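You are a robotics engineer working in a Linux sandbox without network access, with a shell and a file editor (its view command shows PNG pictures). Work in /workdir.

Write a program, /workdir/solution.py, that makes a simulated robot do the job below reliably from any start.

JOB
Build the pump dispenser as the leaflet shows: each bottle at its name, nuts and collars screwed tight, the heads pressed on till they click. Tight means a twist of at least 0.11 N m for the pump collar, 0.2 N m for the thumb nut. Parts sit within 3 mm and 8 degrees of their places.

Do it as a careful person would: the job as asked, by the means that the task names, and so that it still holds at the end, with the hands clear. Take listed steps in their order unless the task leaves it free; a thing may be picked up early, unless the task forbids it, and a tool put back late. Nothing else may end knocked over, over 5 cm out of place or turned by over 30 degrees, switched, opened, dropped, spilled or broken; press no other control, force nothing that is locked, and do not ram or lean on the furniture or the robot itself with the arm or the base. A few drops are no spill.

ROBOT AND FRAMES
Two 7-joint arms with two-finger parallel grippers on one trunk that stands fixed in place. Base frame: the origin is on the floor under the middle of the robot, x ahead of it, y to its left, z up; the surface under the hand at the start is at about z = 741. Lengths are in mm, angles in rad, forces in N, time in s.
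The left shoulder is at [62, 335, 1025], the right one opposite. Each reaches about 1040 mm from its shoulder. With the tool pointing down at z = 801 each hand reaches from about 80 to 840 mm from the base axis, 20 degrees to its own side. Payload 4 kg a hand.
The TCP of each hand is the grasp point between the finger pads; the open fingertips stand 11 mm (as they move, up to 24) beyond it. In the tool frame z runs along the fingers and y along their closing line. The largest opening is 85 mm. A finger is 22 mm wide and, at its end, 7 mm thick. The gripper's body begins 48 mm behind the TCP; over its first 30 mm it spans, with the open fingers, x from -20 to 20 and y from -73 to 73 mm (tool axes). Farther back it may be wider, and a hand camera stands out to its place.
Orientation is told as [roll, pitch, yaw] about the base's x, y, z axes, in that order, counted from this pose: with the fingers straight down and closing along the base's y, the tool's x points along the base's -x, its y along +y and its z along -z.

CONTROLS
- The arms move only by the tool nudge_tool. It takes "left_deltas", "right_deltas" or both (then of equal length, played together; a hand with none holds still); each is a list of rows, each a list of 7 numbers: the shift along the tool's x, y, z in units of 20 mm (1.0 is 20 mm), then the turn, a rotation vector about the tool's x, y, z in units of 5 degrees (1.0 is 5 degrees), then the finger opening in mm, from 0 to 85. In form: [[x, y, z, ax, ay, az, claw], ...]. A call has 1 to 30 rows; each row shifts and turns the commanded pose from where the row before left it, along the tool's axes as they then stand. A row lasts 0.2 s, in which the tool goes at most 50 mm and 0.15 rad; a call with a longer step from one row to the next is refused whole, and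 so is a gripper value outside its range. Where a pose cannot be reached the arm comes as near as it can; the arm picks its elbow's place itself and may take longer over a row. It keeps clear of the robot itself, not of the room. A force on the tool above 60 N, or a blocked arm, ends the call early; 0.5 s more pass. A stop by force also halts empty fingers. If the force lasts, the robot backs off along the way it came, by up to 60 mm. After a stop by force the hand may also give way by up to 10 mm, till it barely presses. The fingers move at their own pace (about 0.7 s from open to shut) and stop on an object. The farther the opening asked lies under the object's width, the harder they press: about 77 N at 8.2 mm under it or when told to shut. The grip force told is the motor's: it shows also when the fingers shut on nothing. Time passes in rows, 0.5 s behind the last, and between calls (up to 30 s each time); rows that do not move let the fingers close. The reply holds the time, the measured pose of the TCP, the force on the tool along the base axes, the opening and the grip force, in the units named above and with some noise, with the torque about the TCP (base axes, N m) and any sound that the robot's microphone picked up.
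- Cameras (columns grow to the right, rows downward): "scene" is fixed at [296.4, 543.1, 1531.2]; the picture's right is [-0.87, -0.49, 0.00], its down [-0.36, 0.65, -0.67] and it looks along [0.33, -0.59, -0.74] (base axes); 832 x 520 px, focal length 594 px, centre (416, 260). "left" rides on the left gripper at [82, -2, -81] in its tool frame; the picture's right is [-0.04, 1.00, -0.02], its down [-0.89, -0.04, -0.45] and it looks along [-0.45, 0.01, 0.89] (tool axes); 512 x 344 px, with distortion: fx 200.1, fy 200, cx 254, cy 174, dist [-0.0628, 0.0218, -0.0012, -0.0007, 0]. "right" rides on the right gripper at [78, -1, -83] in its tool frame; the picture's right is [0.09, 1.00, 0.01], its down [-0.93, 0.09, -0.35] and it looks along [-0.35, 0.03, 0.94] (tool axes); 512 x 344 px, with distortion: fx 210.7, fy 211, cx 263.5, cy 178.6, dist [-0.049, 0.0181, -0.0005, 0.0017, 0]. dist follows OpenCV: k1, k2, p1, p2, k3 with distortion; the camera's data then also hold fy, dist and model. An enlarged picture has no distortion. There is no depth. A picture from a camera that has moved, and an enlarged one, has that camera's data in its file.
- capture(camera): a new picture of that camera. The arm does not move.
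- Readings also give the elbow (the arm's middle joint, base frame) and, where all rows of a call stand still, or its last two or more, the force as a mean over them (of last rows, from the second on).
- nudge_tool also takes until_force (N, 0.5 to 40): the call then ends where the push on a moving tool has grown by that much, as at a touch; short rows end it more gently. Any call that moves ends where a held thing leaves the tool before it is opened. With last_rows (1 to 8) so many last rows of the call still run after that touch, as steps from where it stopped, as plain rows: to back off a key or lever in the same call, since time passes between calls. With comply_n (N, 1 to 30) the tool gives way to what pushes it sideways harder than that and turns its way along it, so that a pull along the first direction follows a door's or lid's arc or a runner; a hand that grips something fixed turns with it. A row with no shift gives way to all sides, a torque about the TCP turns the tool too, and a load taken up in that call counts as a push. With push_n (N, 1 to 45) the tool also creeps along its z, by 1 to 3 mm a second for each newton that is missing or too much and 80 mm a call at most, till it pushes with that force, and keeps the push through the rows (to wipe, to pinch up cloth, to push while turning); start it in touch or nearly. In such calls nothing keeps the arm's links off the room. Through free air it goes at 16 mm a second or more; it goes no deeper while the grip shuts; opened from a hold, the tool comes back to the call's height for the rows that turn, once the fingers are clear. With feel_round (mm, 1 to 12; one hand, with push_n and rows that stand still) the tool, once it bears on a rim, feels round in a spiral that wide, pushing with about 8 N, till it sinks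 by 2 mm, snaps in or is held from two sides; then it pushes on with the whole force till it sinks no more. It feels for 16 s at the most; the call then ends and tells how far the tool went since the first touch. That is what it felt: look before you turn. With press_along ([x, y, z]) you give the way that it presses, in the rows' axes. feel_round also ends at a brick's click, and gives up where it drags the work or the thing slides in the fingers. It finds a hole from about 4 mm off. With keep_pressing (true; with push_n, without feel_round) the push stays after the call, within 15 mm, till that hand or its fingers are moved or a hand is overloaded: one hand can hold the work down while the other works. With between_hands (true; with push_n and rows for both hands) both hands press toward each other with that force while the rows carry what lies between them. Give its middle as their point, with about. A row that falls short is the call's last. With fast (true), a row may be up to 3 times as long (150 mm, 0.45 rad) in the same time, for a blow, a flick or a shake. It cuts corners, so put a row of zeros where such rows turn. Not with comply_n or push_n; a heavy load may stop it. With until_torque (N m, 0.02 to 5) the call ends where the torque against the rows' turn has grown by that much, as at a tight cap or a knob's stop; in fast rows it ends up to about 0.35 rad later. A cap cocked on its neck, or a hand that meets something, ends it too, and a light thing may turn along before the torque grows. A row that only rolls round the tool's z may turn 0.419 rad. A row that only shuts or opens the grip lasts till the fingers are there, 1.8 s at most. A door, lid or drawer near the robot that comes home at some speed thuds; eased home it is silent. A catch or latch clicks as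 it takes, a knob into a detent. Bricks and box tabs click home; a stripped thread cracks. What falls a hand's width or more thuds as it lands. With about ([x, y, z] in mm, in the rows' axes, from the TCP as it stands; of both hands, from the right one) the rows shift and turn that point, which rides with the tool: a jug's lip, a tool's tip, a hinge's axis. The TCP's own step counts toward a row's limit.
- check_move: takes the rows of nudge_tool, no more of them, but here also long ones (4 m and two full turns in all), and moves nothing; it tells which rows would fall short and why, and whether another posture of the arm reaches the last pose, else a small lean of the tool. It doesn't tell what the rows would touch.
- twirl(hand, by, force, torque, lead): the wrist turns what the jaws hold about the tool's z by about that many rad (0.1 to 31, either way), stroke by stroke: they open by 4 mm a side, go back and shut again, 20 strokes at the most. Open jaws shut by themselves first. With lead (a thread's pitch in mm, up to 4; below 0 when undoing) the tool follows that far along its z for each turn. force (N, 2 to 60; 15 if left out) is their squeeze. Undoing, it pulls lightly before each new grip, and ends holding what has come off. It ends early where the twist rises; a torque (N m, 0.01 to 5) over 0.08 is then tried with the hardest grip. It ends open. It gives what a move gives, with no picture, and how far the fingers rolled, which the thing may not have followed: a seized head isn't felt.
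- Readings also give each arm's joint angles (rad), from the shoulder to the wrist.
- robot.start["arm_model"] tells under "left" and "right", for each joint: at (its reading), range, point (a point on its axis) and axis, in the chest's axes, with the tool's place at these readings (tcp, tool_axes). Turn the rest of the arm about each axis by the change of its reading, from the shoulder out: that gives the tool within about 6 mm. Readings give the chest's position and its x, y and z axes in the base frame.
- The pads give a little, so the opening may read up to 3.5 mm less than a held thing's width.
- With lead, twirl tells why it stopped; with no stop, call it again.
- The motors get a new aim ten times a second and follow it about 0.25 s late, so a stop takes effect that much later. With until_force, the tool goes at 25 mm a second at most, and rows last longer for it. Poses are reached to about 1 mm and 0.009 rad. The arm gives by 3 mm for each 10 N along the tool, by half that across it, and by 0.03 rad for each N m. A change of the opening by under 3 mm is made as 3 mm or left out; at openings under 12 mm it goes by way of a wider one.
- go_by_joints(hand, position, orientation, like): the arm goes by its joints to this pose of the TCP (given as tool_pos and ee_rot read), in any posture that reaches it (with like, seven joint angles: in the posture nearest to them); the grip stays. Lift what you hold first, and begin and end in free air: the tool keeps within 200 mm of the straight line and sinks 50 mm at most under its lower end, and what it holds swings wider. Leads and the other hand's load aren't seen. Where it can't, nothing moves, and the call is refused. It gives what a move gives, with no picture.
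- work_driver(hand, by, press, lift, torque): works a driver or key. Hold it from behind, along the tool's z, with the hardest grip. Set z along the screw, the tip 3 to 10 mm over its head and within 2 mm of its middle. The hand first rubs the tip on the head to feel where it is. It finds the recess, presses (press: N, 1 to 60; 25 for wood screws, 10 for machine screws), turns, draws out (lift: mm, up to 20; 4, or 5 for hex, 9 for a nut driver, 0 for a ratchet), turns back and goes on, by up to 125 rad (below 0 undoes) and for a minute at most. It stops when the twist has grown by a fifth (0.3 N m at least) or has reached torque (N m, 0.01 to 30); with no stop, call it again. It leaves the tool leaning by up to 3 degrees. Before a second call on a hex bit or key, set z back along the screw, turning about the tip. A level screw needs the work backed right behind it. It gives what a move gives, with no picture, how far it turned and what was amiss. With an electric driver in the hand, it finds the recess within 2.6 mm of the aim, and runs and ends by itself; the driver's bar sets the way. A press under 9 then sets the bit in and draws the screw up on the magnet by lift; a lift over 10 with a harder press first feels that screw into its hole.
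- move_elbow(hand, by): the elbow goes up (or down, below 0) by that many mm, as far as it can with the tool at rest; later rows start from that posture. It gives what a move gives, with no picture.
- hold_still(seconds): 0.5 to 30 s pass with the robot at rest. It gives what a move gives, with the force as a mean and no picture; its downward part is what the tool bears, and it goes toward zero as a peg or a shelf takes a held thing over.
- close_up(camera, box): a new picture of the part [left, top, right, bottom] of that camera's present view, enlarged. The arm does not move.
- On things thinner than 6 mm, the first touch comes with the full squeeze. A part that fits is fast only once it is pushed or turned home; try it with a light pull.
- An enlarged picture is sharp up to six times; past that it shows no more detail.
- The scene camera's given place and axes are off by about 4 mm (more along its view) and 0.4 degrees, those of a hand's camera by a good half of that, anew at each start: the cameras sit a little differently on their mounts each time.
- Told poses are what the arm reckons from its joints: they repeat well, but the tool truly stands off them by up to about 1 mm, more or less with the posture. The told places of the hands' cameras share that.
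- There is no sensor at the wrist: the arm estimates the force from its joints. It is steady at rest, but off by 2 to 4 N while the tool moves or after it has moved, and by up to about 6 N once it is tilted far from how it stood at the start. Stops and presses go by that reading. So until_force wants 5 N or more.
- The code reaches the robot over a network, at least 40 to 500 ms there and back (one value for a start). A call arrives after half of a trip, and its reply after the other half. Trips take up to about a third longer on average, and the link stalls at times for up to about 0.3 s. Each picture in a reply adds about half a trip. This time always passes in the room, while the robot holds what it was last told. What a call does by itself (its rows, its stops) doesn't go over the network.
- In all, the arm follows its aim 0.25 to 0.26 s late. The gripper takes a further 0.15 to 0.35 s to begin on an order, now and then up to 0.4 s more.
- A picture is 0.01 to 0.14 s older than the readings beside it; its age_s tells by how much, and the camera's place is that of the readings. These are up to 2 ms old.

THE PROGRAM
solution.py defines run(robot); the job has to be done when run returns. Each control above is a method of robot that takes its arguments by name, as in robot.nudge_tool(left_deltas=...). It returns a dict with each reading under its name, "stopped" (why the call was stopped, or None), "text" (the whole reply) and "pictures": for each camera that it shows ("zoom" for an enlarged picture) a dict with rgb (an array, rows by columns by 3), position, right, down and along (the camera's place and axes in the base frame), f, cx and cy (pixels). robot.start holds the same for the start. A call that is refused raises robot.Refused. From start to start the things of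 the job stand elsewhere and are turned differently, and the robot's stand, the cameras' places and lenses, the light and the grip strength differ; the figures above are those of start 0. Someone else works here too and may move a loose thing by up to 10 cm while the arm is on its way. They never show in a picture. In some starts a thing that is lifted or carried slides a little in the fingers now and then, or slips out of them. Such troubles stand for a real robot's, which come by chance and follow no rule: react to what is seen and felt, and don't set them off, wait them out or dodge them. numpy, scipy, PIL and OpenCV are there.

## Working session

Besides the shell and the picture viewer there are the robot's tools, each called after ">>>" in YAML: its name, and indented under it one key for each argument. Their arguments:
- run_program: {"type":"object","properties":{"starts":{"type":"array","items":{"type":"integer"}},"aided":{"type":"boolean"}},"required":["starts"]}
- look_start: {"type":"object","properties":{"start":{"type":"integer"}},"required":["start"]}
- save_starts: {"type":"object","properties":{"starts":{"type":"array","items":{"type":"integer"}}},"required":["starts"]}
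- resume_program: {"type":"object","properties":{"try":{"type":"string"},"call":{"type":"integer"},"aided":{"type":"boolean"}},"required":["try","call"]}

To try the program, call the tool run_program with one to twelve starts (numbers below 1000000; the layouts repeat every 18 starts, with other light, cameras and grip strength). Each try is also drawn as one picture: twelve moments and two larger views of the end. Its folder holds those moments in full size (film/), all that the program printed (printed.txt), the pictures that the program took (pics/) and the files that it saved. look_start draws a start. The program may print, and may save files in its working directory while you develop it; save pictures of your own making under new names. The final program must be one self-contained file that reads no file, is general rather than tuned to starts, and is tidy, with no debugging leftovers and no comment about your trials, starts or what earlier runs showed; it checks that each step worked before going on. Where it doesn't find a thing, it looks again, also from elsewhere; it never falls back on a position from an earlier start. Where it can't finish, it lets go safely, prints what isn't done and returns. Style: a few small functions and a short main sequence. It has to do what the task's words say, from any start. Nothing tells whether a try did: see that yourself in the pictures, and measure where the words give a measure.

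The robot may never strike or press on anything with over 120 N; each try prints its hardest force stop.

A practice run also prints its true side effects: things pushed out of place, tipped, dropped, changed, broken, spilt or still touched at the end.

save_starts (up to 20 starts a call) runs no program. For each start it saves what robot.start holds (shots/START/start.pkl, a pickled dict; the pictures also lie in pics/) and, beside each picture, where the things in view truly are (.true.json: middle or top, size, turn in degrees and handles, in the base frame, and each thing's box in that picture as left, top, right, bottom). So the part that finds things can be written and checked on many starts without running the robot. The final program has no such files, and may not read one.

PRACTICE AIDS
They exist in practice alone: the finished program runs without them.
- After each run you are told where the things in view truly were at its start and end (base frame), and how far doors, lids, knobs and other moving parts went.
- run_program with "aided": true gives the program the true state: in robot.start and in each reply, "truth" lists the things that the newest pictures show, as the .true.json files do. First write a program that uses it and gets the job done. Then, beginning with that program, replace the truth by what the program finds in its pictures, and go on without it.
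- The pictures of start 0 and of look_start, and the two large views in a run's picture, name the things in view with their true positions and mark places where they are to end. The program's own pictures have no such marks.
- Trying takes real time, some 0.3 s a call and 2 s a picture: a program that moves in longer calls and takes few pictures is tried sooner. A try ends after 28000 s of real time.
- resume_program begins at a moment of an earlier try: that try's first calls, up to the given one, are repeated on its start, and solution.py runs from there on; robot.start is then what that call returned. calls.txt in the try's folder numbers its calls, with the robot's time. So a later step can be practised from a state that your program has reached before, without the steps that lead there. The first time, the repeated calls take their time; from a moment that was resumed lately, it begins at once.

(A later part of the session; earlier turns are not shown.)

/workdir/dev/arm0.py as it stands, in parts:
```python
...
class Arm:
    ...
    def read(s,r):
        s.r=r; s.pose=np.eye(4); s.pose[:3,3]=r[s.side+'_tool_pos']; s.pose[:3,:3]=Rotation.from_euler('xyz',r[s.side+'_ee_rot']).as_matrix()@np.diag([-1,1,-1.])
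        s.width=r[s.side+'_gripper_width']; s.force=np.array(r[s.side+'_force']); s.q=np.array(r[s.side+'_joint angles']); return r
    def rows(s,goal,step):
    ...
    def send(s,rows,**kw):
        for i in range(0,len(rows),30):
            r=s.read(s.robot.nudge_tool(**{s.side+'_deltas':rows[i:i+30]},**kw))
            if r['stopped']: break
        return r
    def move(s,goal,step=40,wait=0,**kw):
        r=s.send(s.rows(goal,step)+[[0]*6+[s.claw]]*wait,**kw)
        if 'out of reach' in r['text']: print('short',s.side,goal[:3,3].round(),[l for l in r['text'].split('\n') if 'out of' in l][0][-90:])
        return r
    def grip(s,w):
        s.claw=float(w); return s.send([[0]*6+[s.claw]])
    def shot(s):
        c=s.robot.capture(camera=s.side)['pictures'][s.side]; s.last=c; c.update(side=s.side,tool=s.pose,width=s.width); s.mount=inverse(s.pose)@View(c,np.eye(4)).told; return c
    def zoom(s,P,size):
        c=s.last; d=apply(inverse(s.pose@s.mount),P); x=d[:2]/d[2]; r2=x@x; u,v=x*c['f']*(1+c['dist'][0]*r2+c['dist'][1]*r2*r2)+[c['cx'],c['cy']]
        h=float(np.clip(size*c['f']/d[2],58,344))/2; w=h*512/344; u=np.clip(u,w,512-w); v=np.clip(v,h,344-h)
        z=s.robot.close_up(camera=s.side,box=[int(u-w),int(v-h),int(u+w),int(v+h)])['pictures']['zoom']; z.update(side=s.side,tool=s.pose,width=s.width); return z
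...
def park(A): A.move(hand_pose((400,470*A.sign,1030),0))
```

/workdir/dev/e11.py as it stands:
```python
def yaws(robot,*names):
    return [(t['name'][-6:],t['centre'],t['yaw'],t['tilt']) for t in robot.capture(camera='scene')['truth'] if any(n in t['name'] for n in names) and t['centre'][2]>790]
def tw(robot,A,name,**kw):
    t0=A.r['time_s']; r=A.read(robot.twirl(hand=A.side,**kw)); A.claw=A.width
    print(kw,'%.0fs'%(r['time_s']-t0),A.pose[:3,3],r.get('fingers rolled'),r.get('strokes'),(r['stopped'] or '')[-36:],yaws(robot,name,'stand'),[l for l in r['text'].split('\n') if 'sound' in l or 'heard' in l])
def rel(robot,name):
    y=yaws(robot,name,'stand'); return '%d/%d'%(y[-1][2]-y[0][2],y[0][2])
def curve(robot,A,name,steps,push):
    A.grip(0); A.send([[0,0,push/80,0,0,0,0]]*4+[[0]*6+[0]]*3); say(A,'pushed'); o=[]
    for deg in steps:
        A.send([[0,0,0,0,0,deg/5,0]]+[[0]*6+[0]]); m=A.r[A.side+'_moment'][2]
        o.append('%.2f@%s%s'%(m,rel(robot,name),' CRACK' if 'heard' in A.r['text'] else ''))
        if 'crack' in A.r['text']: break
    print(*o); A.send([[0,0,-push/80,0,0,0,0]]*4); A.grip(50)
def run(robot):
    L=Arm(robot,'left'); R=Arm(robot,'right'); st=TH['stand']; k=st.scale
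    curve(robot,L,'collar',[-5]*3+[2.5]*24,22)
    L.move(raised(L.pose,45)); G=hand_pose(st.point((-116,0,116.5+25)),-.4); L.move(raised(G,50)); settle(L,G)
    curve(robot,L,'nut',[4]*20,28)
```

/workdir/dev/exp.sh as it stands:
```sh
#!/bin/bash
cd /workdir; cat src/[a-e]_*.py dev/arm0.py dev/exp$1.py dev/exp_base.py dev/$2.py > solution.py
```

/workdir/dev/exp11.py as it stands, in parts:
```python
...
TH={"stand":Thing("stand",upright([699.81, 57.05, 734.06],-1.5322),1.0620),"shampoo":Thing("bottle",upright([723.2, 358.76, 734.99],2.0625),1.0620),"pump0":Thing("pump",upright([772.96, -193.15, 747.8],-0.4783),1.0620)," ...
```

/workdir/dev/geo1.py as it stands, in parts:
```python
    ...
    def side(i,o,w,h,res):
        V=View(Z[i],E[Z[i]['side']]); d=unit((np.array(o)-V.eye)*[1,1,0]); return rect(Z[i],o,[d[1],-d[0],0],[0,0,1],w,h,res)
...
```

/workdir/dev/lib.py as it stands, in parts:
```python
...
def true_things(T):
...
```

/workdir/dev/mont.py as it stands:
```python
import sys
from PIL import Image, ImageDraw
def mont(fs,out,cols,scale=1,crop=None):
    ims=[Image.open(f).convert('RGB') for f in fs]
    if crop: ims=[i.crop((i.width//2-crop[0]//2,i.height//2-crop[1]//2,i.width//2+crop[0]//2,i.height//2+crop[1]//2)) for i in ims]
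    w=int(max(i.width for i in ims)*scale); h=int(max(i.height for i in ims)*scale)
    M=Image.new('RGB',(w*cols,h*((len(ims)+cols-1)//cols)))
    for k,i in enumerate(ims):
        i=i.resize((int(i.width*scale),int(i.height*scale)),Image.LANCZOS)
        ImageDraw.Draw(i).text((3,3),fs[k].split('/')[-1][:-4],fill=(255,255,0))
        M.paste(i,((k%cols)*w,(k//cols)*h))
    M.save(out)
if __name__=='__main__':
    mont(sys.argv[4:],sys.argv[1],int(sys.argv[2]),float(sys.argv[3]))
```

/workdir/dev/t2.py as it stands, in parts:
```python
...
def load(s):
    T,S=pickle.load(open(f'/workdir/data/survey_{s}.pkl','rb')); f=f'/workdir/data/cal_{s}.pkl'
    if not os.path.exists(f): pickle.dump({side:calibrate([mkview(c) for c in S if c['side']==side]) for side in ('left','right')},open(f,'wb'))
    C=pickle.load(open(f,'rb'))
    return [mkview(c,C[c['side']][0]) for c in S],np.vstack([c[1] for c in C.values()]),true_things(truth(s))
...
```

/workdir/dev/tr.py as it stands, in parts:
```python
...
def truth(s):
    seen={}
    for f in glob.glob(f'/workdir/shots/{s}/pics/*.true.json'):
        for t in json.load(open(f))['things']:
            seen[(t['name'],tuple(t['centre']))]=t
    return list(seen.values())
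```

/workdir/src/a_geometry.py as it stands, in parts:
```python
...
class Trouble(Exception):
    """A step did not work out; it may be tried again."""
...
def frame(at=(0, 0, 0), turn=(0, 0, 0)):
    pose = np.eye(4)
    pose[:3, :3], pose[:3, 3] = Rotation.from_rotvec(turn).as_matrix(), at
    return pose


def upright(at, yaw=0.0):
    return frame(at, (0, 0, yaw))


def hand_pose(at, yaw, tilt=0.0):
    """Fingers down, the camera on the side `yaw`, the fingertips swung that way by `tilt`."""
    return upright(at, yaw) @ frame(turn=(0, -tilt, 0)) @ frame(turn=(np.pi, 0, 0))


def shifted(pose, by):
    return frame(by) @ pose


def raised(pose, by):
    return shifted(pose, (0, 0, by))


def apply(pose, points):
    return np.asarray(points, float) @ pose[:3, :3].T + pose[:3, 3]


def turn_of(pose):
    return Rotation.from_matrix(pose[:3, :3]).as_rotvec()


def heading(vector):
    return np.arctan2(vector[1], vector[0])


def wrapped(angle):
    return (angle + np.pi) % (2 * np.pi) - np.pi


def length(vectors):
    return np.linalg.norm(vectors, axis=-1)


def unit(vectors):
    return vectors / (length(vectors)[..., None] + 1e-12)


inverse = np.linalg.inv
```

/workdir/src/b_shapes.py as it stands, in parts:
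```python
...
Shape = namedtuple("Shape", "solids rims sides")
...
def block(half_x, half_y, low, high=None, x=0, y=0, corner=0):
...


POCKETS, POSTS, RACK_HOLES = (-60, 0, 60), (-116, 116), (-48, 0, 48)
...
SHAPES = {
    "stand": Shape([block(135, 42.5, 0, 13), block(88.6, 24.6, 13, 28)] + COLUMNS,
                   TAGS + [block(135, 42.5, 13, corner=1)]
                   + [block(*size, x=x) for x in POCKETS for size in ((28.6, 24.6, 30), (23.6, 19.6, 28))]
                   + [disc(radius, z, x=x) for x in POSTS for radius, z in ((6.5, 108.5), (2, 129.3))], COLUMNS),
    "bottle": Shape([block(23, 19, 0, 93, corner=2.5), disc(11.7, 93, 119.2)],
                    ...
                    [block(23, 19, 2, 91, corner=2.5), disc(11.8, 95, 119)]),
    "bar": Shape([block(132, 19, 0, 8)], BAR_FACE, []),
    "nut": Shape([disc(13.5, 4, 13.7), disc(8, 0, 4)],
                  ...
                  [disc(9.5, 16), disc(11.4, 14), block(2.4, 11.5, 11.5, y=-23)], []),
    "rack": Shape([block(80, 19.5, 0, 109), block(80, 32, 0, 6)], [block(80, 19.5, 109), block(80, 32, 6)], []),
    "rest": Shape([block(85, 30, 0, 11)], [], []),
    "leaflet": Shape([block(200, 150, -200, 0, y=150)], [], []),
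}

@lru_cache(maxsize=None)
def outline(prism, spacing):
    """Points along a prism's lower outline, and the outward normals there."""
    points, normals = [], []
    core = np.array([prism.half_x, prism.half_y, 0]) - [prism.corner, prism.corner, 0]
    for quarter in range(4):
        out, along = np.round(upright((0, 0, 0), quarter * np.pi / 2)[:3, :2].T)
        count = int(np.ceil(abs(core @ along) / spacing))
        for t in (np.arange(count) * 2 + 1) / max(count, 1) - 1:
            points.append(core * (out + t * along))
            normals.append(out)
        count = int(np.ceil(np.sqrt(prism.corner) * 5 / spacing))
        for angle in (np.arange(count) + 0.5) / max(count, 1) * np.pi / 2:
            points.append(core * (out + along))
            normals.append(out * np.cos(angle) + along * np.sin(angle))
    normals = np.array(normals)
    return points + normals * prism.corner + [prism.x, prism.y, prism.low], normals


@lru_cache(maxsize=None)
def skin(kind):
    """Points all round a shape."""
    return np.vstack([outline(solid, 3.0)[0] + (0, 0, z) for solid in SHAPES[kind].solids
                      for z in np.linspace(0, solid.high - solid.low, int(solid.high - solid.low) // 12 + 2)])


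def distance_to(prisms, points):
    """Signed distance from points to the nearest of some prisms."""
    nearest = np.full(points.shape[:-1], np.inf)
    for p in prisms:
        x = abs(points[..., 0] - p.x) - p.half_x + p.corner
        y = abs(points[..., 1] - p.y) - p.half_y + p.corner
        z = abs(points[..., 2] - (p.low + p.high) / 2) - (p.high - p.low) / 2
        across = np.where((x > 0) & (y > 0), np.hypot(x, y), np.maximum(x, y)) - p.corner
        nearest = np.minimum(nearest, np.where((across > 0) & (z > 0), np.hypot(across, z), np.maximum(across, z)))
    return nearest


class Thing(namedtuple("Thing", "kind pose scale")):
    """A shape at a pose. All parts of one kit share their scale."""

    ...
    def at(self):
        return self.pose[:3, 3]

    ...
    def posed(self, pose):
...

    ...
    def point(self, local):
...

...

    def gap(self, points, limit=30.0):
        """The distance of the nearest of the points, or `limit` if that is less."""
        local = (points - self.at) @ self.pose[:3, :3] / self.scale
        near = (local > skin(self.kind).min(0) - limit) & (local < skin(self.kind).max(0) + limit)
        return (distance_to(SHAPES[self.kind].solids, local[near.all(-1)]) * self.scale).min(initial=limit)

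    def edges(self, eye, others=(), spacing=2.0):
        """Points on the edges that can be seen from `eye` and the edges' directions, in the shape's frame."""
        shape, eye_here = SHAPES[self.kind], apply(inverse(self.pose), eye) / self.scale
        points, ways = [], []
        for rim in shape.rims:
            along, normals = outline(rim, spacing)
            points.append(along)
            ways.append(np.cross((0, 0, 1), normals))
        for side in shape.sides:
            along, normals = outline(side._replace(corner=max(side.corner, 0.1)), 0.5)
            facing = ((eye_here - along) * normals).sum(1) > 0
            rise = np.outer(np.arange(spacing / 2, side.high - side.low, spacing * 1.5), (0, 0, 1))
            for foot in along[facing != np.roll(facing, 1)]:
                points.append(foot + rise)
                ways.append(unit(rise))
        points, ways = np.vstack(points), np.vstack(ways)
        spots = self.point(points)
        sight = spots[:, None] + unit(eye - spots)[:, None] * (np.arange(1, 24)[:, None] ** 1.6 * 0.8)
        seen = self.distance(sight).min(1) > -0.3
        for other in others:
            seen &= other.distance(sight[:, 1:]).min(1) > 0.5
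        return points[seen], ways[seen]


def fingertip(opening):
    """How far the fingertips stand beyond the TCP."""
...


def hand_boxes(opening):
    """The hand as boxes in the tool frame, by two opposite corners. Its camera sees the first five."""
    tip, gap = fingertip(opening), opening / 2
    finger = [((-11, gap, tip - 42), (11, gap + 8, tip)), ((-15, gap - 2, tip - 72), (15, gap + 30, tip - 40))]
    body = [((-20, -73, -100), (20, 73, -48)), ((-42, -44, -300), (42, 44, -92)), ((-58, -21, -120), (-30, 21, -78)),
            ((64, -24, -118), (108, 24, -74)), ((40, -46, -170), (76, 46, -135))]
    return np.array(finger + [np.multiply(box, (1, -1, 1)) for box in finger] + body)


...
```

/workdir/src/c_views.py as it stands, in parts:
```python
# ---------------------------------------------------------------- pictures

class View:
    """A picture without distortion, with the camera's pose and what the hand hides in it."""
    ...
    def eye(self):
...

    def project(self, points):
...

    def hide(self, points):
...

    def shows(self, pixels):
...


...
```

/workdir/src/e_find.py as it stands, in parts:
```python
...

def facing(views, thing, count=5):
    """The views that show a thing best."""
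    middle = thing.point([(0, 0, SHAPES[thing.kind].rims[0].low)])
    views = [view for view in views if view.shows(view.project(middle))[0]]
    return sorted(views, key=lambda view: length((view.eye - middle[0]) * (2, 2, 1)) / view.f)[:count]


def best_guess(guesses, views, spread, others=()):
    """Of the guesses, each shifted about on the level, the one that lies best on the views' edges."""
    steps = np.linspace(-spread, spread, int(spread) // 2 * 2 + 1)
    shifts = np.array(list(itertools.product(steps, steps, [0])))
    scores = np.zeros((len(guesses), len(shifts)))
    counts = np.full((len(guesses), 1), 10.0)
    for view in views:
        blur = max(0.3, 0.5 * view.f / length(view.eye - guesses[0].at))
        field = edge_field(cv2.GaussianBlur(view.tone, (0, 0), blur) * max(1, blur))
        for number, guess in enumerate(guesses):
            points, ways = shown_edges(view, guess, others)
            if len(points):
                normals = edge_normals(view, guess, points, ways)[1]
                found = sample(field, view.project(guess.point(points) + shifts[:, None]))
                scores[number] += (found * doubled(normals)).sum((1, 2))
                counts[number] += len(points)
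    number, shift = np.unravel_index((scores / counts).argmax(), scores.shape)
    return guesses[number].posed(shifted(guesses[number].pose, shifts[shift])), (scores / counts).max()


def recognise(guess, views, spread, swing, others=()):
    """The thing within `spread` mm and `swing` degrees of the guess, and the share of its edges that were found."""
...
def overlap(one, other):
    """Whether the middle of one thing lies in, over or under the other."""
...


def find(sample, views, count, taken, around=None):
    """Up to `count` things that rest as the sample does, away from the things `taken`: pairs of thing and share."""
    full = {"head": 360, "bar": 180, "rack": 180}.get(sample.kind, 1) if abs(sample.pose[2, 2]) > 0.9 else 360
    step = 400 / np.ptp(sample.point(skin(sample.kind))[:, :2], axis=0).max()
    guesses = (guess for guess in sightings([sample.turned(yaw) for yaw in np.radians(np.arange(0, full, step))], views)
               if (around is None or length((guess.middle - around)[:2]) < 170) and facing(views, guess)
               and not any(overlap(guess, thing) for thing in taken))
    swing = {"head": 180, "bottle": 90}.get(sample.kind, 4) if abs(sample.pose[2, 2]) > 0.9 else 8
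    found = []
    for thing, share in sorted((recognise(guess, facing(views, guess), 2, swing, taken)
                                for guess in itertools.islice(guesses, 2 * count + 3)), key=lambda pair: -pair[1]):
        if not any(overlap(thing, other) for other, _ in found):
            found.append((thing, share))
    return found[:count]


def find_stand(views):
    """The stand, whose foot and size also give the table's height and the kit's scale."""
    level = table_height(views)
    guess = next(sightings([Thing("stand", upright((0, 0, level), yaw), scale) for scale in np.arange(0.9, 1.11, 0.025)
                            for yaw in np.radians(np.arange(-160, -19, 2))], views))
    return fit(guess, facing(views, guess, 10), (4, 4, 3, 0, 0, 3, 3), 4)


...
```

```bash
cd /workdir && python - <<'E'
s=open('dev/e11.py').read()
s=s.replace("y=yaws(robot,name,'stand'); return '%d/%d'%(y[-1][2]-y[0][2],y[0][2])","y=yaws(robot,name,'stand','condi'); return '%d/%d/%d'%((y[-1][2]-y[1][2])%360-180,(y[1][2]-y[0][2])%360-180,y[0][2])")
s=s[:s.index('def run')]+'''def run(robot):
    L=Arm(robot,'left'); R=Arm(robot,'right'); st=TH['stand']; k=st.scale
    L.claw=50.; L.send([[0,0,0,0,0,-4,50]]*5)
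    curve(robot,L,'collar',[-2]*8+[2]*16+[-1]*14,0)
    tw(robot,L,'collar',by=31,force=15,torque=.2,lead=3.2)
    L.send([[0,0,0,0,0,-4,50]]*3)
    curve(robot,L,'collar',[-1]*14+[1]*16,0)
    L.move(raised(L.pose,50)); L.move(hand_pose(st.point((0,-70,125)),st.yaw+np.pi/2,.1)+0) if 0 else None
    L.move(shifted(L.pose,(-110,0,0))); L.move(hand_pose(st.point((0,-70,85)),st.yaw+np.pi/2,1.25),wait=3); L.shot(); L.zoom(st.point((0,0,135)),70); park(L)
'''
open('dev/e13.py','w').write(s)
E
dev/exp.sh 11 e13
```

```text
(no output)
```

>>> resume_program:
  try: "019_start11"
  call: 162
  aided: true

```text
start 11: the program ran to its end; ended at 675 s after 154 calls; force stops 0; side effects: none; picture: runs/024_start11/film.png
truly, at the start (base frame, mm): dispenser stand middle [700.0, 56.0, 804.0], turned -88.0 degrees; shampoo refill bottle middle [725.0, 357.0, 799.0], turned 120.0 degrees; dip tube pump middle [774.0, -195.0, 815.0], turned -27.0 degrees; conditioner refill bottle middle [634.0, 257.0, 799.0], turned 122.0 degrees; dip tube pump middle [776.0, -245.0, 815.0], turned 101.0 degrees; body wash refill bottle middle [730.0, 456.0, 799.0], turned -68.0 degrees; dip tube pump middle [779.0, -296.0, 815.0], turned 116.0 degrees; locking bar middle [480.0, 104.0, 751.0], turned -76.0 degrees; pump collar middle [654.0, -136.0, 747.0], turned -82.0 degrees; pump head middle [499.0, -141.0, 744.0], turned -46.0 degrees; pump collar middle [693.0, -216.0, 747.0], turned -58.0 degrees; pump head middle [655.0, 352.0, 744.0], turned -109.0 degrees; pump collar middle [685.0, -331.0, 747.0], turned -101.0 degrees; pump head middle [591.0, -156.0, 744.0], turned -76.0 degrees; thumb nut middle [571.0, 295.0, 743.0], turned -101.0 degrees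; thumb nut middle [479.0, -245.0, 743.0], turned -103.0 degrees
truly, at the end (base frame, mm): dispenser stand middle [699.0, 56.0, 804.0], turned -94.0 degrees; shampoo refill bottle middle [703.0, 120.0, 814.0], turned 87.0 degrees; dip tube pump middle [699.0, 56.0, 840.0], turned -32.0 degrees; conditioner refill bottle middle [699.0, 56.0, 814.0], turned 85.0 degrees; dip tube pump middle [776.0, -245.0, 815.0], turned 101.0 degrees; body wash refill bottle middle [695.0, -7.0, 814.0], turned -92.0 degrees; dip tube pump middle [779.0, -296.0, 815.0], turned 116.0 degrees; locking bar middle [699.0, 57.0, 856.0], turned -93.0 degrees; pump collar middle [726.0, -134.0, 747.0], turned -82.0 degrees; pump head middle [499.0, -141.0, 744.0], turned -46.0 degrees; pump collar middle [693.0, -216.0, 747.0], turned -58.0 degrees; pump head middle [655.0, 352.0, 744.0], turned -109.0 degrees; pump collar middle [699.0, 56.0, 872.0], turned -144.0 degrees; pump head middle [591.0, -156.0, 744.0], turned -76.0 degrees; thumb nut middle [707.0, 179.0, 867.0], turned -9.0 degrees; thumb nut middle [479.0, -245.0, 743.0], turned -103.0 degrees
pushed t563 [698.8  56.1 886.6] w 34.3 g 54.9 F [2.2 0.4 0.4] M [-0.15, -0.13, 0.19]  []
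0.13@-36/1/-88 0.18@-35/1/-88 0.15@-33/1/-88 0.11@-30/1/-88 0.06@-30/2/-88 0.07@-27/2/-88 0.07@-26/2/-88 0.09@-23/2/-88 0.15@-24/1/-88 0.20@-25/0/-88 0.19@-27/0/-88 0.24@-29/0/-88 0.21@-31/0/-88 0.28@-33/0/-88 0.29@-35/0/-88 0.27@-36/-1/-88 0.33@-38/-1/-88 0.29@-40/-1/-88 0.32@-42/-1/-88 0.30@-44/-1/-88 0.22@-46/-1/-88 0.22@-48/-1/-88 0.16@-50/-1/-88 0.59@-51/-1/-88 0.23@-50/-1/-88 0.04@-50/-1/-88 0.06@-50/0/-88 0.05@-50/1/-88 -0.02@-50/2/-88 -0.05@-49/2/-88 -0.04@-48/2/-88 -0.09@-47/2/-88 -0.10@-46/2/-88 -0.10@-45/2/-88 -0.10@-44/2/-88 -0.15@-43/2/-88 -0.13@-42/2/-88 -0.13@-41/2/-88
{'by': 31, 'force': 15, 'torque': 0.2, 'lead': 3.2} 13s [698.4  55.2 886. ] 0.192 2 e wrist rose to the torque asked for [(' stand', [699.0, 56.0, 804.0], -94.0, 0), ('collar', [699.0, 56.0, 872.0], -142.0, 0)] []
pushed t627 [698.6  55.6 886.3] w 33.9 g 53.2 F [ 0.5 -0.5 -0.6] M [0.08, -0.12, 0.12]  []
0.02@-49/2/-94 -0.01@-49/2/-94 -0.01@-47/2/-94 -0.01@-46/2/-94 0.00@-46/2/-94 0.01@-45/2/-94 -0.03@-43/2/-94 -0.04@-43/2/-94 -0.07@-42/2/-94 -0.03@-41/2/-94 -0.03@-39/2/-94 -0.02@-38/2/-94 -0.05@-37/2/-94 -0.05@-36/2/-94 0.03@-37/2/-94 0.00@-37/1/-94 0.01@-37/0/-94 0.09@-37/-1/-94 0.11@-38/-1/-94 0.10@-39/-1/-94 0.12@-40/-1/-94 0.14@-41/-1/-94 0.17@-42/-1/-94 0.19@-43/-1/-94 0.24@-44/-1/-94 0.21@-45/-1/-94 0.20@-46/-1/-94 0.19@-47/-1/-94 0.23@-48/-1/-94 0.23@-49/-1/-94
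```

```bash
cd /workdir && python dev/mont.py /tmp/a.png 2 1.5 runs/024_start11/pics/*left.png runs/024_start11/pics/*zoom.png
```

```text
(no output)
```

View /tmp/a.png

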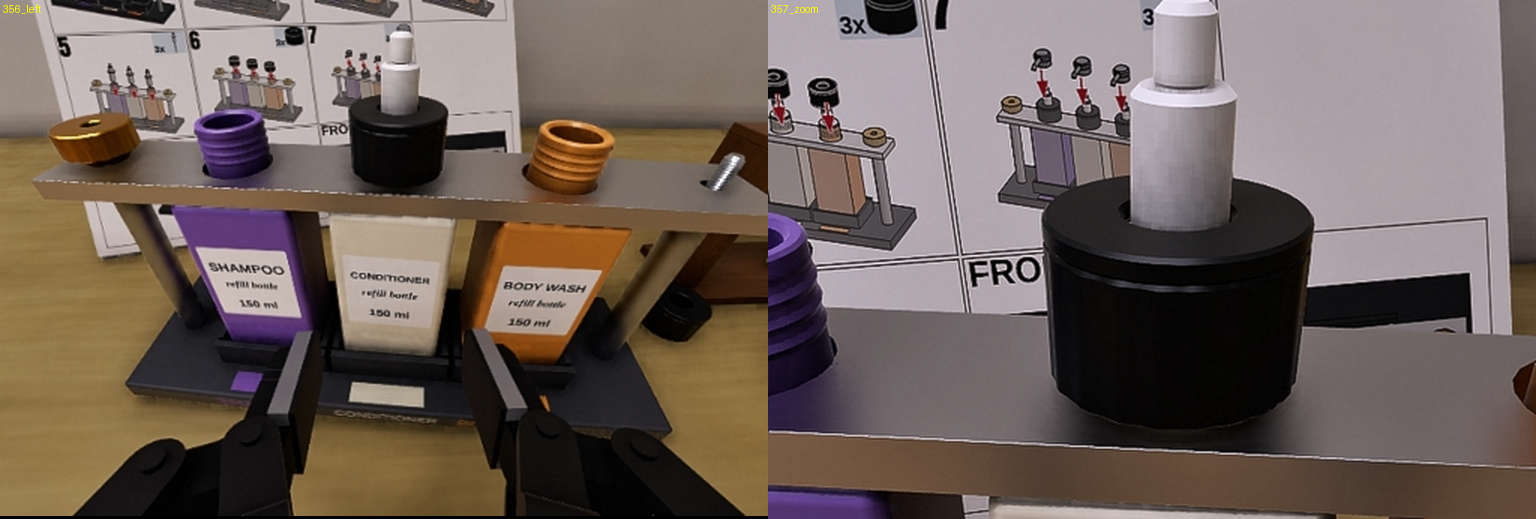

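```bash
cd /workdir
python - <<'E'
p='src/b_shapes.py'; s=open(p).read()
s=s.replace('''BAR_FACE, []),''','''BAR_FACE + [block(132, 19, 0)], []),''')
s=s.replace('''    "rest": Shape([block(85, 30, 0, 11)], [], []),\n''','')
s=s.replace('''[block(80, 19.5, 109), block(80, 32, 6)], []),''','''[], []),''')
a=s.index('    def gap('); b=s.index('    def edges(')
s=s[:a]+'''    def gap(self, points, limit=30.0):
        """For each row of points the distance of the nearest, or `limit` if that is less."""
        local = (points - self.at) @ self.pose[:3, :3] / self.scale
        near = ((local > skin(self.kind).min(0) - limit) & (local < skin(self.kind).max(0) + limit)).all(-1)
        gaps = np.full(near.shape, float(limit))
        gaps[near] = distance_to(SHAPES[self.kind].solids, local[near]) * self.scale
        return gaps.min(-1, initial=limit)

'''+s[b:]
a=s.index('@lru_cache(maxsize=None)\ndef hand_points')
s=s[:a]+'''@lru_cache(maxsize=None)
def hand_points(opening):
    """Points all round the hand in the tool frame, with a margin that grows away from the fingertips."""
    points = []
    for box in hand_boxes(opening):
        spacing, margin = (np.interp(box[1, 2], (-90, -20, 0), values) for values in ((18, 11, 5), (6, 1, 0)))
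        low, high = box.min(0) - margin, box.max(0) + margin
        grid = np.array(list(itertools.product(*(np.linspace(a, b, int((b - a) / spacing) + 2)
                                                 for a, b in zip(low, high)))))
        points.append(grid[((grid == low) | (grid == high)).any(1)])
    return np.vstack(points)


# ---------------------------------------------------------------- the kit

# places, seat: where the part ends on the stand; stroke: how far above that it rests before it is screwed or
# pressed; entry: how far above that it is free; width, floor: where the fingers hold it and how low they may go;
# sides: from which sides, in degrees, the camera may look on; turns: the yaws that it may end with
Part = namedtuple("Part", "places seat stroke entry width floor sides turns")
ANY = tuple(range(0, 360, 15))
PARTS = {
    "bottle": Part(POCKETS, 14, 0, 16, 23.6, 98, ANY, (0, 180)),
    "bar": Part((0,), 108.5, 0, 25.5, 38, 0.5, (0, 180), (0, 180)),
    "nut": Part(POSTS, 116.5, 6.3, 6.5, 27, 2, ANY, ANY),
    "pump": Part(POCKETS, 37, 0, 97, 12, 101.5, ANY, ANY),
    "collar": Part(POCKETS, 117.5, 10.2, 34.3, 33, 6, ANY, ANY),
    "head": Part(POCKETS, 152.6, 6.6, 3, 22.8, 2, (70, 80, 90, 100, 110, 250, 260, 270, 280, 290), (0,)),
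}
Thread = namedtuple("Thread", "pitch tight")
THREADS = {"nut": Thread(1.0, 0.2), "collar": Thread(3.0, 0.11)}


def grip_on(thing, side, tilt, shallow=0.0):
    """The tool's pose in the frame of a part that it holds."""
    part = PARTS[thing.kind]
    tip = apply(upright((0, 0, 0), side), (6 * np.sin(tilt), 0, part.floor * thing.scale + 11 * abs(np.sin(tilt))))
    return hand_pose(tip, side, tilt) @ frame((0, 0, -fingertip(width_of(thing)) - shallow))


def width_of(thing):
    return round(PARTS[thing.kind].width * thing.scale)


'''
s=s.replace("((-42, -44, -300), (42, 44, -92))","((-42, -44, -340), (42, 44, -92))")
open(p,'w').write(s)

p='src/e_find.py'; s=open(p).read()
a=s.index('def facing'); b=s.index('def best_guess')
s=s[:a]+'''def facing(views, thing, others=(), count=5):
    """The views that show a thing best."""
    spot = thing.point([(0, 0, SHAPES[thing.kind].rims[0].low)])
    views = [view for view in views if view.shows(view.project(spot))[0]
             and all(other.gap(np.linspace(spot[0], view.eye, 40)[1:]) > 0 for other in others)]
    return sorted(views, key=lambda view: length((view.eye - spot[0]) * (2, 2, 1)) / view.f)[:count]


'''+s[b:]
s=s.replace("and facing(views, guess)\n               and not any(overlap(guess, thing) for thing in taken))","\n               and not any(overlap(guess, thing) for thing in taken) and len(facing(views, guess, taken)) > 1)").replace("< 170) \n","< 170)\n")
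s=s.replace("recognise(guess, facing(views, guess), 2","recognise(guess, facing(views, guess, taken), 2").replace("facing(views, guess, 10)","facing(views, guess, count=10)").replace(', "rack": 180','')
open(p,'w').write(s)
E
cat > src/f_arm.py <<'E'
# ---------------------------------------------------------------- the arms

UPPER_ARM, FOREARM, WRIST, REACH = 420.8, 314.3, 309.5, 729


def glide(start, goal, step, winding=0):
    """The poses, one for each row, on the straight way to a goal, with `winding` more turns about the tool's z."""
    change = inverse(start) @ goal
    swing = np.cross((0, 0, 1), change[:3, 2])
    swing = unit(swing) * np.arctan2(length(swing), change[2, 2])
    twist = turn_of(frame(turn=-swing) @ change)[2] + 2 * np.pi * winding
    rows = int(np.ceil(max(1, length(change[:3, 3]) / step, np.hypot(length(swing), twist) / 0.14)))
    return [start @ frame(change[:3, 3] * t, swing * t) @ frame(turn=(0, 0, twist * t))
            for t in np.arange(1, rows + 1) / rows]


class Arm:
    """One arm with its gripper and camera. `load` is the thing that it holds, posed in the tool frame."""

    def __init__(self, robot, side):
        self.robot, self.side, self.sign = robot, side, 1 if side == "left" else -1
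        self.shoulder = np.array([60, 330 * self.sign, 1025])
        self.home = hand_pose((400, 480 * self.sign, 1030), 0)
        self.claw, self.load, self.mount_error = 85, None, np.eye(4)
        self.read(robot.start)
        self.lens = robot.start["pictures"][side]
        self.mount = inverse(self.pose) @ View(self.lens, self.mount_error).told

    def read(self, reply):
        self.pose = frame(reply[self.side + "_tool_pos"],
                          Rotation.from_euler("xyz", reply[self.side + "_ee_rot"]).as_rotvec()) @ np.diag([-1, 1, -1, 1])
        self.width, self.push = reply[self.side + "_gripper_width"], reply[self.side + "_force"][2]
        self.twist, self.roll = reply[self.side + "_moment"][2], self.sign * reply[self.side + "_joint angles"][6]
        return reply

    @property
    def held(self):
        return self.load.posed(self.pose @ self.load.pose)

    @property
    def grips(self):
        return self.load is not None and -4.5 < self.width - width_of(self.load) < 3

    def posture(self, poses):
        """For tool poses, with the elbow up: the wrist's distance from the shoulder, its bend and its roll."""
        wrist = poses[..., :3, 3] - WRIST * poses[..., :3, 2] - self.shoulder
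        reach, way = length(wrist), unit(wrist)
        angle = np.arccos(np.clip((FOREARM ** 2 + reach ** 2 - UPPER_ARM ** 2) / (2 * FOREARM * reach), -1, 1))[..., None]
        forearm = way * np.cos(angle) - unit((0, 0, 1) - way * way[..., 2:]) * np.sin(angle)
        x, y, z = np.einsum("...i,...ij->j...", forearm, poses[..., :3, :3])
        return reach, np.arccos(np.clip(z, -1, 1)), -np.arctan2(y, x)

    def strain(self, poses):
        """How awkward tool poses are: 0 if easy, infinite if out of reach."""
        reach, bend, roll = self.posture(poses)
        strain = (np.maximum(reach - 690, 0) / 40) ** 2 + (roll / 2.5) ** 2 + (np.maximum(0.6 - bend, 0) / 0.3) ** 2
        return np.where((reach > REACH) | (reach < 280) | (bend > 1.97), np.inf, strain)

    def within_reach(self, pose):
        """The pose, drawn in on its level as far as is needed to reach it."""
        inward = unit((self.shoulder - pose[:3, 3]) * (1, 1, 0))
        tries = np.repeat([pose], 50, 0)
        tries[:, :3, 3] += np.outer(np.arange(50) * 5, inward)
        return tries[np.isfinite(self.strain(tries)).argmax()]

    def winding(self, goal):
        """The whole turns to add on the way to a goal so that the wrist keeps off its stops."""
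        rolls = np.unwrap(self.posture(np.array([self.pose] + glide(self.pose, goal, 40)))[2])
        roll = self.roll + rolls[-1] - rolls[0]
        return -int(np.sign(roll)) if abs(roll) > max(np.pi, abs(self.roll) + 0.2) else 0

    def play(self, poses, wait=0, **stops):
        """Goes through the poses and rests for `wait` rows. Gives the last reply."""
        steps = [inverse(a) @ b for a, b in zip([self.pose] + poses, poses)] + [np.eye(4)] * wait
        rows = [np.r_[step[:3, 3] / 20, np.degrees(turn_of(step)) / 5, self.claw].tolist() for step in steps]
        for first in range(0, len(rows), 30):
            reply = self.read(self.robot.nudge_tool(**{self.side + "_deltas": rows[first:first + 30]}, **stops))
            if self.load and not self.grips:
                raise Trouble(f"the {self.load.kind} is no longer held")
            if reply["stopped"]:
                if not stops:
                    raise Trouble(reply["stopped"])
                break
        return reply

    def move(self, goal, step=20, wait=0, **stops):
        return self.play(glide(self.pose, goal, step), wait, **stops)

    def settle(self, goal):
        """Takes up what the joints' friction has left of the way to a goal."""
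        for _ in range(2):
            if length(goal[:3, 3] - self.pose[:3, 3]) > 0.5 or length(turn_of(inverse(goal) @ self.pose)) > 0.006:
                self.move(goal, 10, wait=2)

    def feel_to(self, goal, force=6):
        """Goes gently towards a goal. Tells whether it touched something."""
        return bool(self.move(goal, 4, until_force=force)["stopped"])

    def open(self, opening):
        self.claw, self.load = opening, None
        self.play([], wait=1)

    def shut(self):
        self.claw = 0
        self.play([], wait=1)

    def look(self, spot=None, field=None):
        """The whole view of the camera, or an enlarged one that is `field` mm high round a spot."""
        if spot is None:
            picture = self.robot.capture(camera=self.side)["pictures"][self.side]
        else:
            picture = self.robot.close_up(camera=self.side, box=self.box_round(spot, field))["pictures"]["zoom"]
        view = View(picture, self.mount_error)
        for low, high in hand_boxes(min(self.width, 85))[:5]:
            margin = np.sign(high - low) * 2.5
            view.hide(apply(self.pose, list(itertools.product(*zip(low - margin * (1, 0.4, 1), high + margin)))))
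        return view

    def box_round(self, spot, field):
        local = apply(inverse(self.pose @ self.mount), spot)
        flat, size = local[:2] / local[2], np.array(np.shape(self.lens["rgb"])[1::-1])
        flat *= 1 + self.lens["dist"][0] * (flat @ flat) + self.lens["dist"][1] * (flat @ flat) ** 2
        half = size / 2 * np.clip(field * self.lens["f"] / local[2] / size[1], 1 / 6, 0.8)
        middle = np.clip(flat * self.lens["f"] + (self.lens["cx"], self.lens["cy"]), half, size - half)
        return [int(value) for value in np.r_[middle - half, middle + half]]


E
cat > src/g_plan.py <<'E'
# ---------------------------------------------------------------- planning

TILTS = np.radians([-30, -20, -10, 0, 10, 20, 30, 38, 45, 52])
SPARE = 16  # how much wider than a part the fingers open
Plan = namedtuple("Plan", "arm grip goal")


class Bench:
    """What is known of the room: the arms, the table, the things by name, and the seats of the fitted ones."""

    def __init__(self, robot):
        self.arms = [Arm(robot, side) for side in ("left", "right")]
        self.things, self.seats, self.missing, self.failed = {}, {}, set(), []
        self.table, self.scale, self.bar_rest = 760.0, 1.0, None

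    def others(self, *names):
        return [thing for name, thing in self.things.items() if name not in names and name not in self.missing]

    def seat(self, kind, place, above=0.0):
        return self.things["stand"].pose @ frame(np.multiply((place, 0, PARTS[kind].seat + above), self.scale))

    def fitted(self, name, thing):
        self.things[name], self.seats[name] = thing, inverse(self.things["stand"].pose) @ thing.pose
        self.missing.discard(name)

    def move_stand(self, pose):
        for name, seat in [("stand", np.eye(4)), *self.seats.items()]:
            self.things[name] = self.things[name].posed(pose @ seat)

    def gaps(self, poses, points, others, floor=0.0):
        """For each tool pose, how far the points that ride with the tool keep from the things and the table."""
        points = points @ np.transpose(poses, (0, 2, 1))[:, :3, :3] + np.array(poses)[:, None, :3, 3]
        return np.min([points[..., 2].min(1) - self.table - floor] + [thing.gap(points) for thing in others], 0)


def cheapest(options, costs, extra):
    """The option whose cost and extra cost are least together, and that sum; or None."""
    best, least = None, np.inf
    for number in np.argsort(costs):
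        if costs[number] >= least - 0.2:
            break
        cost = costs[number] + extra(options[number])
        if cost < least:
            best, least = options[number], cost
    return best, least


def crowding(bench, pose, opening, others):
    """How tight it is for the hand to come down to a pose: 0 with room to spare, infinite if it would touch."""
    gap = bench.gaps([raised(pose, z) for z in (0, 15, 40)], hand_points(opening), others).min()
    repeats = sum(length(apply(inverse(pose) @ tried, (40, 0, 0)) - (40, 0, 0)) < 25 for tried in bench.failed)
    return (max(7 - gap, 0) / 4) ** 2 + 1.5 * repeats if gap > 0.4 else np.inf


def easiest(bench, choices, opening, others):
    """Of some pairs of an arm and a pose, the best to work in."""
    choice = cheapest(choices, [arm.strain(pose) for arm, pose in choices],
                      lambda choice: crowding(bench, choice[1], opening, others))[0]
    if choice is None:
        raise Trouble("no hand can get there")
    return choice


def direct_plan(bench, thing, goals, others):
    """The best arm, grip and goal to take a thing to one of the goals in one go, and its cost; or None."""
    part, lying = PARTS[thing.kind], thing.lean > 0.5 or goals[0][2, 2] < 0.9
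    ways = np.array(list(itertools.product(np.radians(part.sides), TILTS[:7] if thing.kind == "bar" else TILTS,
                                           (0, 3, 6) if lying else (0,))))
    grips = np.array([grip_on(thing, *way) for way in ways])
    poses = np.array([thing.pose, *goals])[:, None] @ grips
    strains = np.array([(arm.strain(poses) + arm.strain(raised(poses, part.entry + 15))) / 2 for arm in bench.arms])
    costs = strains[:, :1] + strains[:, 1:] + (ways[:, 1] / 0.6) ** 2 + ways[:, 2] / 3
    options = np.argwhere(np.isfinite(costs))
    tight = lru_cache(None)(lambda where, grip: crowding(bench, poses[where, grip], width_of(thing) + SPARE, others))

    def extra(option):
        at_start = tight(0, option[2])
        return at_start if np.isinf(at_start) else at_start + tight(option[1] + 1, option[2])

    best, cost = cheapest(options, costs[tuple(options.T)], extra)
    return None if best is None else Plan(bench.arms[best[0]], grips[best[2]], goals[best[1]]), cost


def free_spot(bench, others):
    """A clear spot on the table, within easy reach of both arms."""
    spots = np.mgrid[440:620:10, -260:260:10, 0:1].reshape(3, -1).T + (0, 0, bench.table)
    room = np.min([thing.gap(spots[:, None] + (0, 0, 5), 90) for thing in others], 0)
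    room = np.minimum(room, length(spots - bench.bar_rest) - 60)
    return spots[(room - 0.2 * length(spots[:, :2] - (520, 0))).argmax()]


def plan_for(bench, name, goals):
    """How to take a thing to one of the goals or, if no grip allows that, to a better place on the table first."""
    thing, others = bench.things[name], bench.others(name)
    plan, cost = direct_plan(bench, thing, goals, others)
    if plan:
        return plan, True
    spot = free_spot(bench, others)
    stops = [upright(spot, yaw) for yaw in np.radians(ANY[::2])]
    ahead = [wrapped(heading(stop[:, 0]) - heading(goal[:, 0])) for stop in stops for goal in goals]
    ahead = np.abs(ahead).reshape(len(stops), -1).min(1)
    for limit in (0.6, 1.2, 2.0):
        plan = direct_plan(bench, thing, [stop for stop, turn in zip(stops, ahead) if turn < limit], others)[0]
        if plan and thing.kind != "pump":
            return plan, False
    raise Trouble(f"no hand can take the {name}")


def carried_points(arm):
    points = hand_points(round(min(max(arm.width, arm.claw), 85)))
    return np.vstack([points, arm.load.point(skin(arm.load.kind))]) if arm.load else points


def route(bench, arm, goal):
    """A short way to the goal on which the hand and its load keep well clear of everything."""
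    points, others, winding = carried_points(arm), bench.others(), arm.winding(goal)
    ends = np.array([arm.pose, goal])
    end_gaps = bench.gaps(ends, points, others, 12)

    def corner(pose, rise, back):
        return arm.within_reach(shifted(pose, (-back, 0, ends[:, 2, 3].max() + rise - pose[2, 3])))

    def way(corners, step):
        legs = zip([arm.pose] + corners, corners + [goal], [0, winding, 0] if corners else [winding])
        return [pose for start, end, turns in legs for pose in glide(start, end, step, turns) + [end]]

    def risk(corners):
        poses = np.array(way(corners, 12))
        wanted = np.minimum((end_gaps + 0.15 * length(poses[:, None, :3, 3] - ends[:, :3, 3])).min(1) - 1, 22)
        gaps = bench.gaps(poses, points, others, 12)
        return (np.maximum(wanted - gaps, 0) ** 2).sum() / 200 if gaps.min() > min(3, end_gaps.min() - 1) else np.inf

    options = [[]] + [[corner(arm.pose, rise, first), corner(goal, rise, second)]
                      for rise in (0, 25, 50, 85, 120, 160, 210) for first in (0, 90) for second in (0, 90)]
    lengths = [length(np.diff([pose[:3, 3] for pose in [arm.pose, *corners, goal]], axis=0)).sum() for corners in options]
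    corners = cheapest(options, np.divide(lengths, 300), risk)[0]
    if corners is None:
        raise Trouble("there is no clear way for the hand")
    return way(corners, 35)


def go(bench, arm, goal, wait=0):
    """Takes a hand to a pose, with the other one out of its way."""
    for other in bench.arms:
        if other is not arm and length((other.pose - other.home)[:3, 3]) > 20:
            other.play(route(bench, other, other.home))
    arm.play(route(bench, arm, goal), wait)


def lookout(bench, arm, pose, rise):
    """A clear pose at least `rise` above the given one, from which the camera looks past the fingers at that."""
    slope = max(-pose[2, 2], 0.5)
    poses = [arm.within_reach(pose @ frame((-25, 0, -(rise + more + 25 * pose[2, 0]) / slope)))
             for more in range(0, 160, 10)]
    return poses[np.minimum(bench.gaps(poses, carried_points(arm), bench.others()), 15).argmax()]


def screwing_poses(thing):
    return np.array([upright(thing.at) @ grip_on(thing, side, 0) for side in np.radians(ANY)])


def overreach(bench, poses):
    """For poses of the stand, by how much its nuts and collars lie beyond the reach of an upright hand."""
    wrists = [(x * bench.scale, 0, z * bench.scale + WRIST) for places, z in ((POSTS, 175), (POCKETS, 192)) for x in places]
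    wrists = np.array([apply(pose, wrists) for pose in poses])
    return np.min([length(wrists - arm.shoulder) for arm in bench.arms], 0).max(1) - REACH


def better_stand_pose(bench):
    """The least move that brings the stand within reach without pushing other things."""
    stand, loose = bench.things["stand"], bench.others("stand", "leaflet", *bench.seats)
    moves = np.array(list(itertools.product(range(-160, 1, 4), range(-48, 49, 8), range(-24, 25, 3))))
    poses = [upright(stand.at + (x, y, 0), stand.yaw + np.radians(yaw)) for x, y, yaw in moves]
    costs = length(moves * (1, 1, 1.5)) / 10 + np.where(overreach(bench, poses) > -6, np.inf, 0)
    points = np.vstack([thing.point(skin(thing.kind)) for thing in loose] + [(0, 0, 0)])

    def pushing(pose):
        return max(12 - min(stand.posed(step).gap(points) for step in glide(stand.pose, pose, 15)), 0) / 3

    pose = cheapest(poses, costs, pushing)[0]
    if pose is None:
        raise Trouble("the stand is too far away")
    return pose


E
cat > dev/sim_plan.py <<'E'
exec(open('/workdir/dev/lib.py').read())
class Fake:
    def __init__(s,n): s.start=pickle.load(open(f'/workdir/shots/{n}/start.pkl','rb'))
def bench_for(n):
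    b=Bench(Fake(n)); TT=true_things(truth(n)); st=[t for t in TT if t.kind=='stand'][0]; b.table=st.at[2]; b.scale=st.scale; b.things['stand']=st
    for kind in PARTS:
        for i,t in enumerate(sorted((t for t in TT if t.kind==kind),key=lambda t:-t.at[1])):
            if kind not in('bar','pump'): t=t.posed(raised(t.pose,b.table-t.at[2]))
            b.things[f'{kind} {i+1}']=t
    p=[t.at for t in TT if t.kind=='pump']; b.things['rack']=Thing('rack',upright((*np.mean(p,0)[:2],b.table),heading(p[0]-p[1])),b.scale); b.bar_rest=b.things['bar 1'].at
    return b
if __name__=='__main__':
  for n in map(int,sys.argv[1:]):
    b=bench_for(n); st=b.things['stand']; t0=time.time(); o=overreach(b,[st.pose])[0]; print(n,'over %.0f'%o,end=' ')
    if o>0:
        p=better_stand_pose(b); b.move_stand(p); print('move',(p[:2,3]-st.at[:2]).round(),'%.0f'%np.degrees(b.things['stand'].yaw-st.yaw),'gap %.0f'%min(b.things['stand'].gap(t.point(skin(t.kind))) for t in b.others('stand')),end=' ')
    for kind,part in PARTS.items():
        print('|',kind,end=' ')
        for i,x in enumerate(part.places):
            name=f'{kind} {i+1}'
            if name not in b.things: continue
            if kind=='bottle': x=part.places[(i+n)%3]
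            goals=[b.seat(kind,x,part.stroke)@upright((0,0,0),a) for a in np.radians(part.turns)]
            for _ in range(3):
                try: plan,direct=plan_for(b,name,goals)
                except Trouble as e: print('FAIL',end=' '); break
                print('%s%d%s'%(plan.arm.side[0],round(np.degrees(np.arcsin(plan.grip[2,0]))),'' if direct else '>'),end=' ')
                b.things[name]=b.things[name].posed(plan.goal)
                if direct: break
            b.fitted(name,b.things[name].posed(raised(goals[0],-part.stroke*b.scale)))
    print('t %.0f'%(time.time()-t0),flush=True)
E
export OMP_NUM_THREADS=1; (python dev/sim_plan.py 0 1 2 3 4 5 6 7 8 > /tmp/o1 2>&1 &  python dev/sim_plan.py 9 10 11 12 13 14 15 16 17 > /tmp/o2 2>&1; wait); cat /tmp/o1 /tmp/o2
```

```text
0 over 38 move [-36.   8.] 12 gap 30 | bottle l10 l10 l20 | bar r10 | nut l0 r20 | pump r20 r10 r10 | collar l20 l10 r20 | head l-10 r10 r0 t 2
1 over 22 move [-28.   0.] -3 gap 30 | bottle l10 l20 l20 | bar l10 | nut l0 r10 | pump r20 r10 r10 | collar r10 r10 r10 | head l10 l20 r10 t 2
2 over 29 move [-20.   0.] 12 gap 23 | bottle l20 l10 l10 | bar r0 | nut l10 r0 | pump r10 r10 r10 | collar l10 r20 r10 | head l-20> r10 r0 r0 t 3
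3 over 43 move [-20. -32.] 24 gap -0 | bottle l10 l20 l30 | bar r0 | nut l10 r0 | pump r10 r10 r10 | collar l10 r-30 r20 | head FAIL r0 r0 t 5
4 over 11 move [-24.   8.] -6 gap 14 | bottle l10 l20 l10 | bar r10 | nut l20 l20 | pump r20 r10 r10 | collar r30 r10 r0 | head l10 r10 r0 t 2
5 over 37 move [-12.  -8.] 18 gap 15 | bottle l38 l20 l30 | bar r0 | nut l10 r20 | pump r10 r10 r10 | collar r20 r-20 r0 | head r0 r0 r0 t 2
6 over 70 move [-40.   0.] 21 gap 11 | bottle l20 l20 l20 | bar r10 | nut l10 r0 | pump r20 r10 r10 | collar l10 r45 r0 | head l10 r0 r0 t 2
7 over 20 move [-8.  0.] 12 gap 30 | bottle l20 l20 l10 | bar r0 | nut r10 r0 | pump r10 r10 r10 | collar l10 r10 r0 | head l10 r0 r0 t 2
8 over 9 move [-12.   0.] 6 gap 17 | bottle l20 l10 l10 | bar r0 | nut l10 r0 | pump r20 r10 r10 | collar r10 r0 r0 | head l10 l10 r0 t 2
9 over 12 move [-12.   8.] 6 gap 30 | bottle l10 l10 l20 | bar r0 | nut l10 r0 | pump r10 r10 r10 | collar l10 l10 r0 | head r20> l10 l10 r0 t 2
10 over 33 move [-36.   8.] 6 gap 22 | bottle l10 l20 l10 | bar r10 | nut l0 r0 | pump r10 r10 r10 | collar r20 r10 r10 | head l-10 l10 r0 t 2
11 over 24 move [-20.  -8.] -12 gap 25 | bottle l10 l0 l10 | bar l0 | nut l0 r0 | pump r20 r20 r10 | collar l30 r20 r10 | head l10 l10 l10 t 2
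12 over 10 move [-12.   8.] -3 gap 20 | bottle l0 l10 l10 | bar r20 | nut l0 l10 | pump r30 r30 r20 | collar l10 l20 r10 | head l10 l10 r10 t 3
13 over 3 move [-12.   0.] 0 gap 30 | bottle l10 l10 l10 | bar r10 | nut l0 r10 | pump r20 r20 r10 | collar l10 l20 r10 | head l10 r10 r10 t 3
14 over 49 move [-20.  -8.] 21 gap 30 | bottle r30 l20 r20 | bar r0 | nut l10 r0 | pump r10 r10 r10 | collar r20 r10 r10 | head r10 r10 r10 t 3
15 over 70 move [-44. -24.] 24 gap 30 | bottle l20 l20 l30 | bar r0 | nut l10 r0 | pump r10 r10 r10 | collar l20 r0 r38 | head r0 r10 r10 t 4
16 over 56 move [-32. -16.] 24 gap 17 | bottle l20 l20 l10 | bar l20 | nut l10 r0 | pump r10 r10 r10 | collar l10 r20 r20 | head l10 r0 r0 t 2
17 over 42 move [-16.  -8.] -18 gap 30 | bottle l10 l0 l0 | bar l0 | nut l0 r10 | pump r30 r30 r30 | collar l0 l0 r10 | head l0 r10> l0 r10 t 3
```

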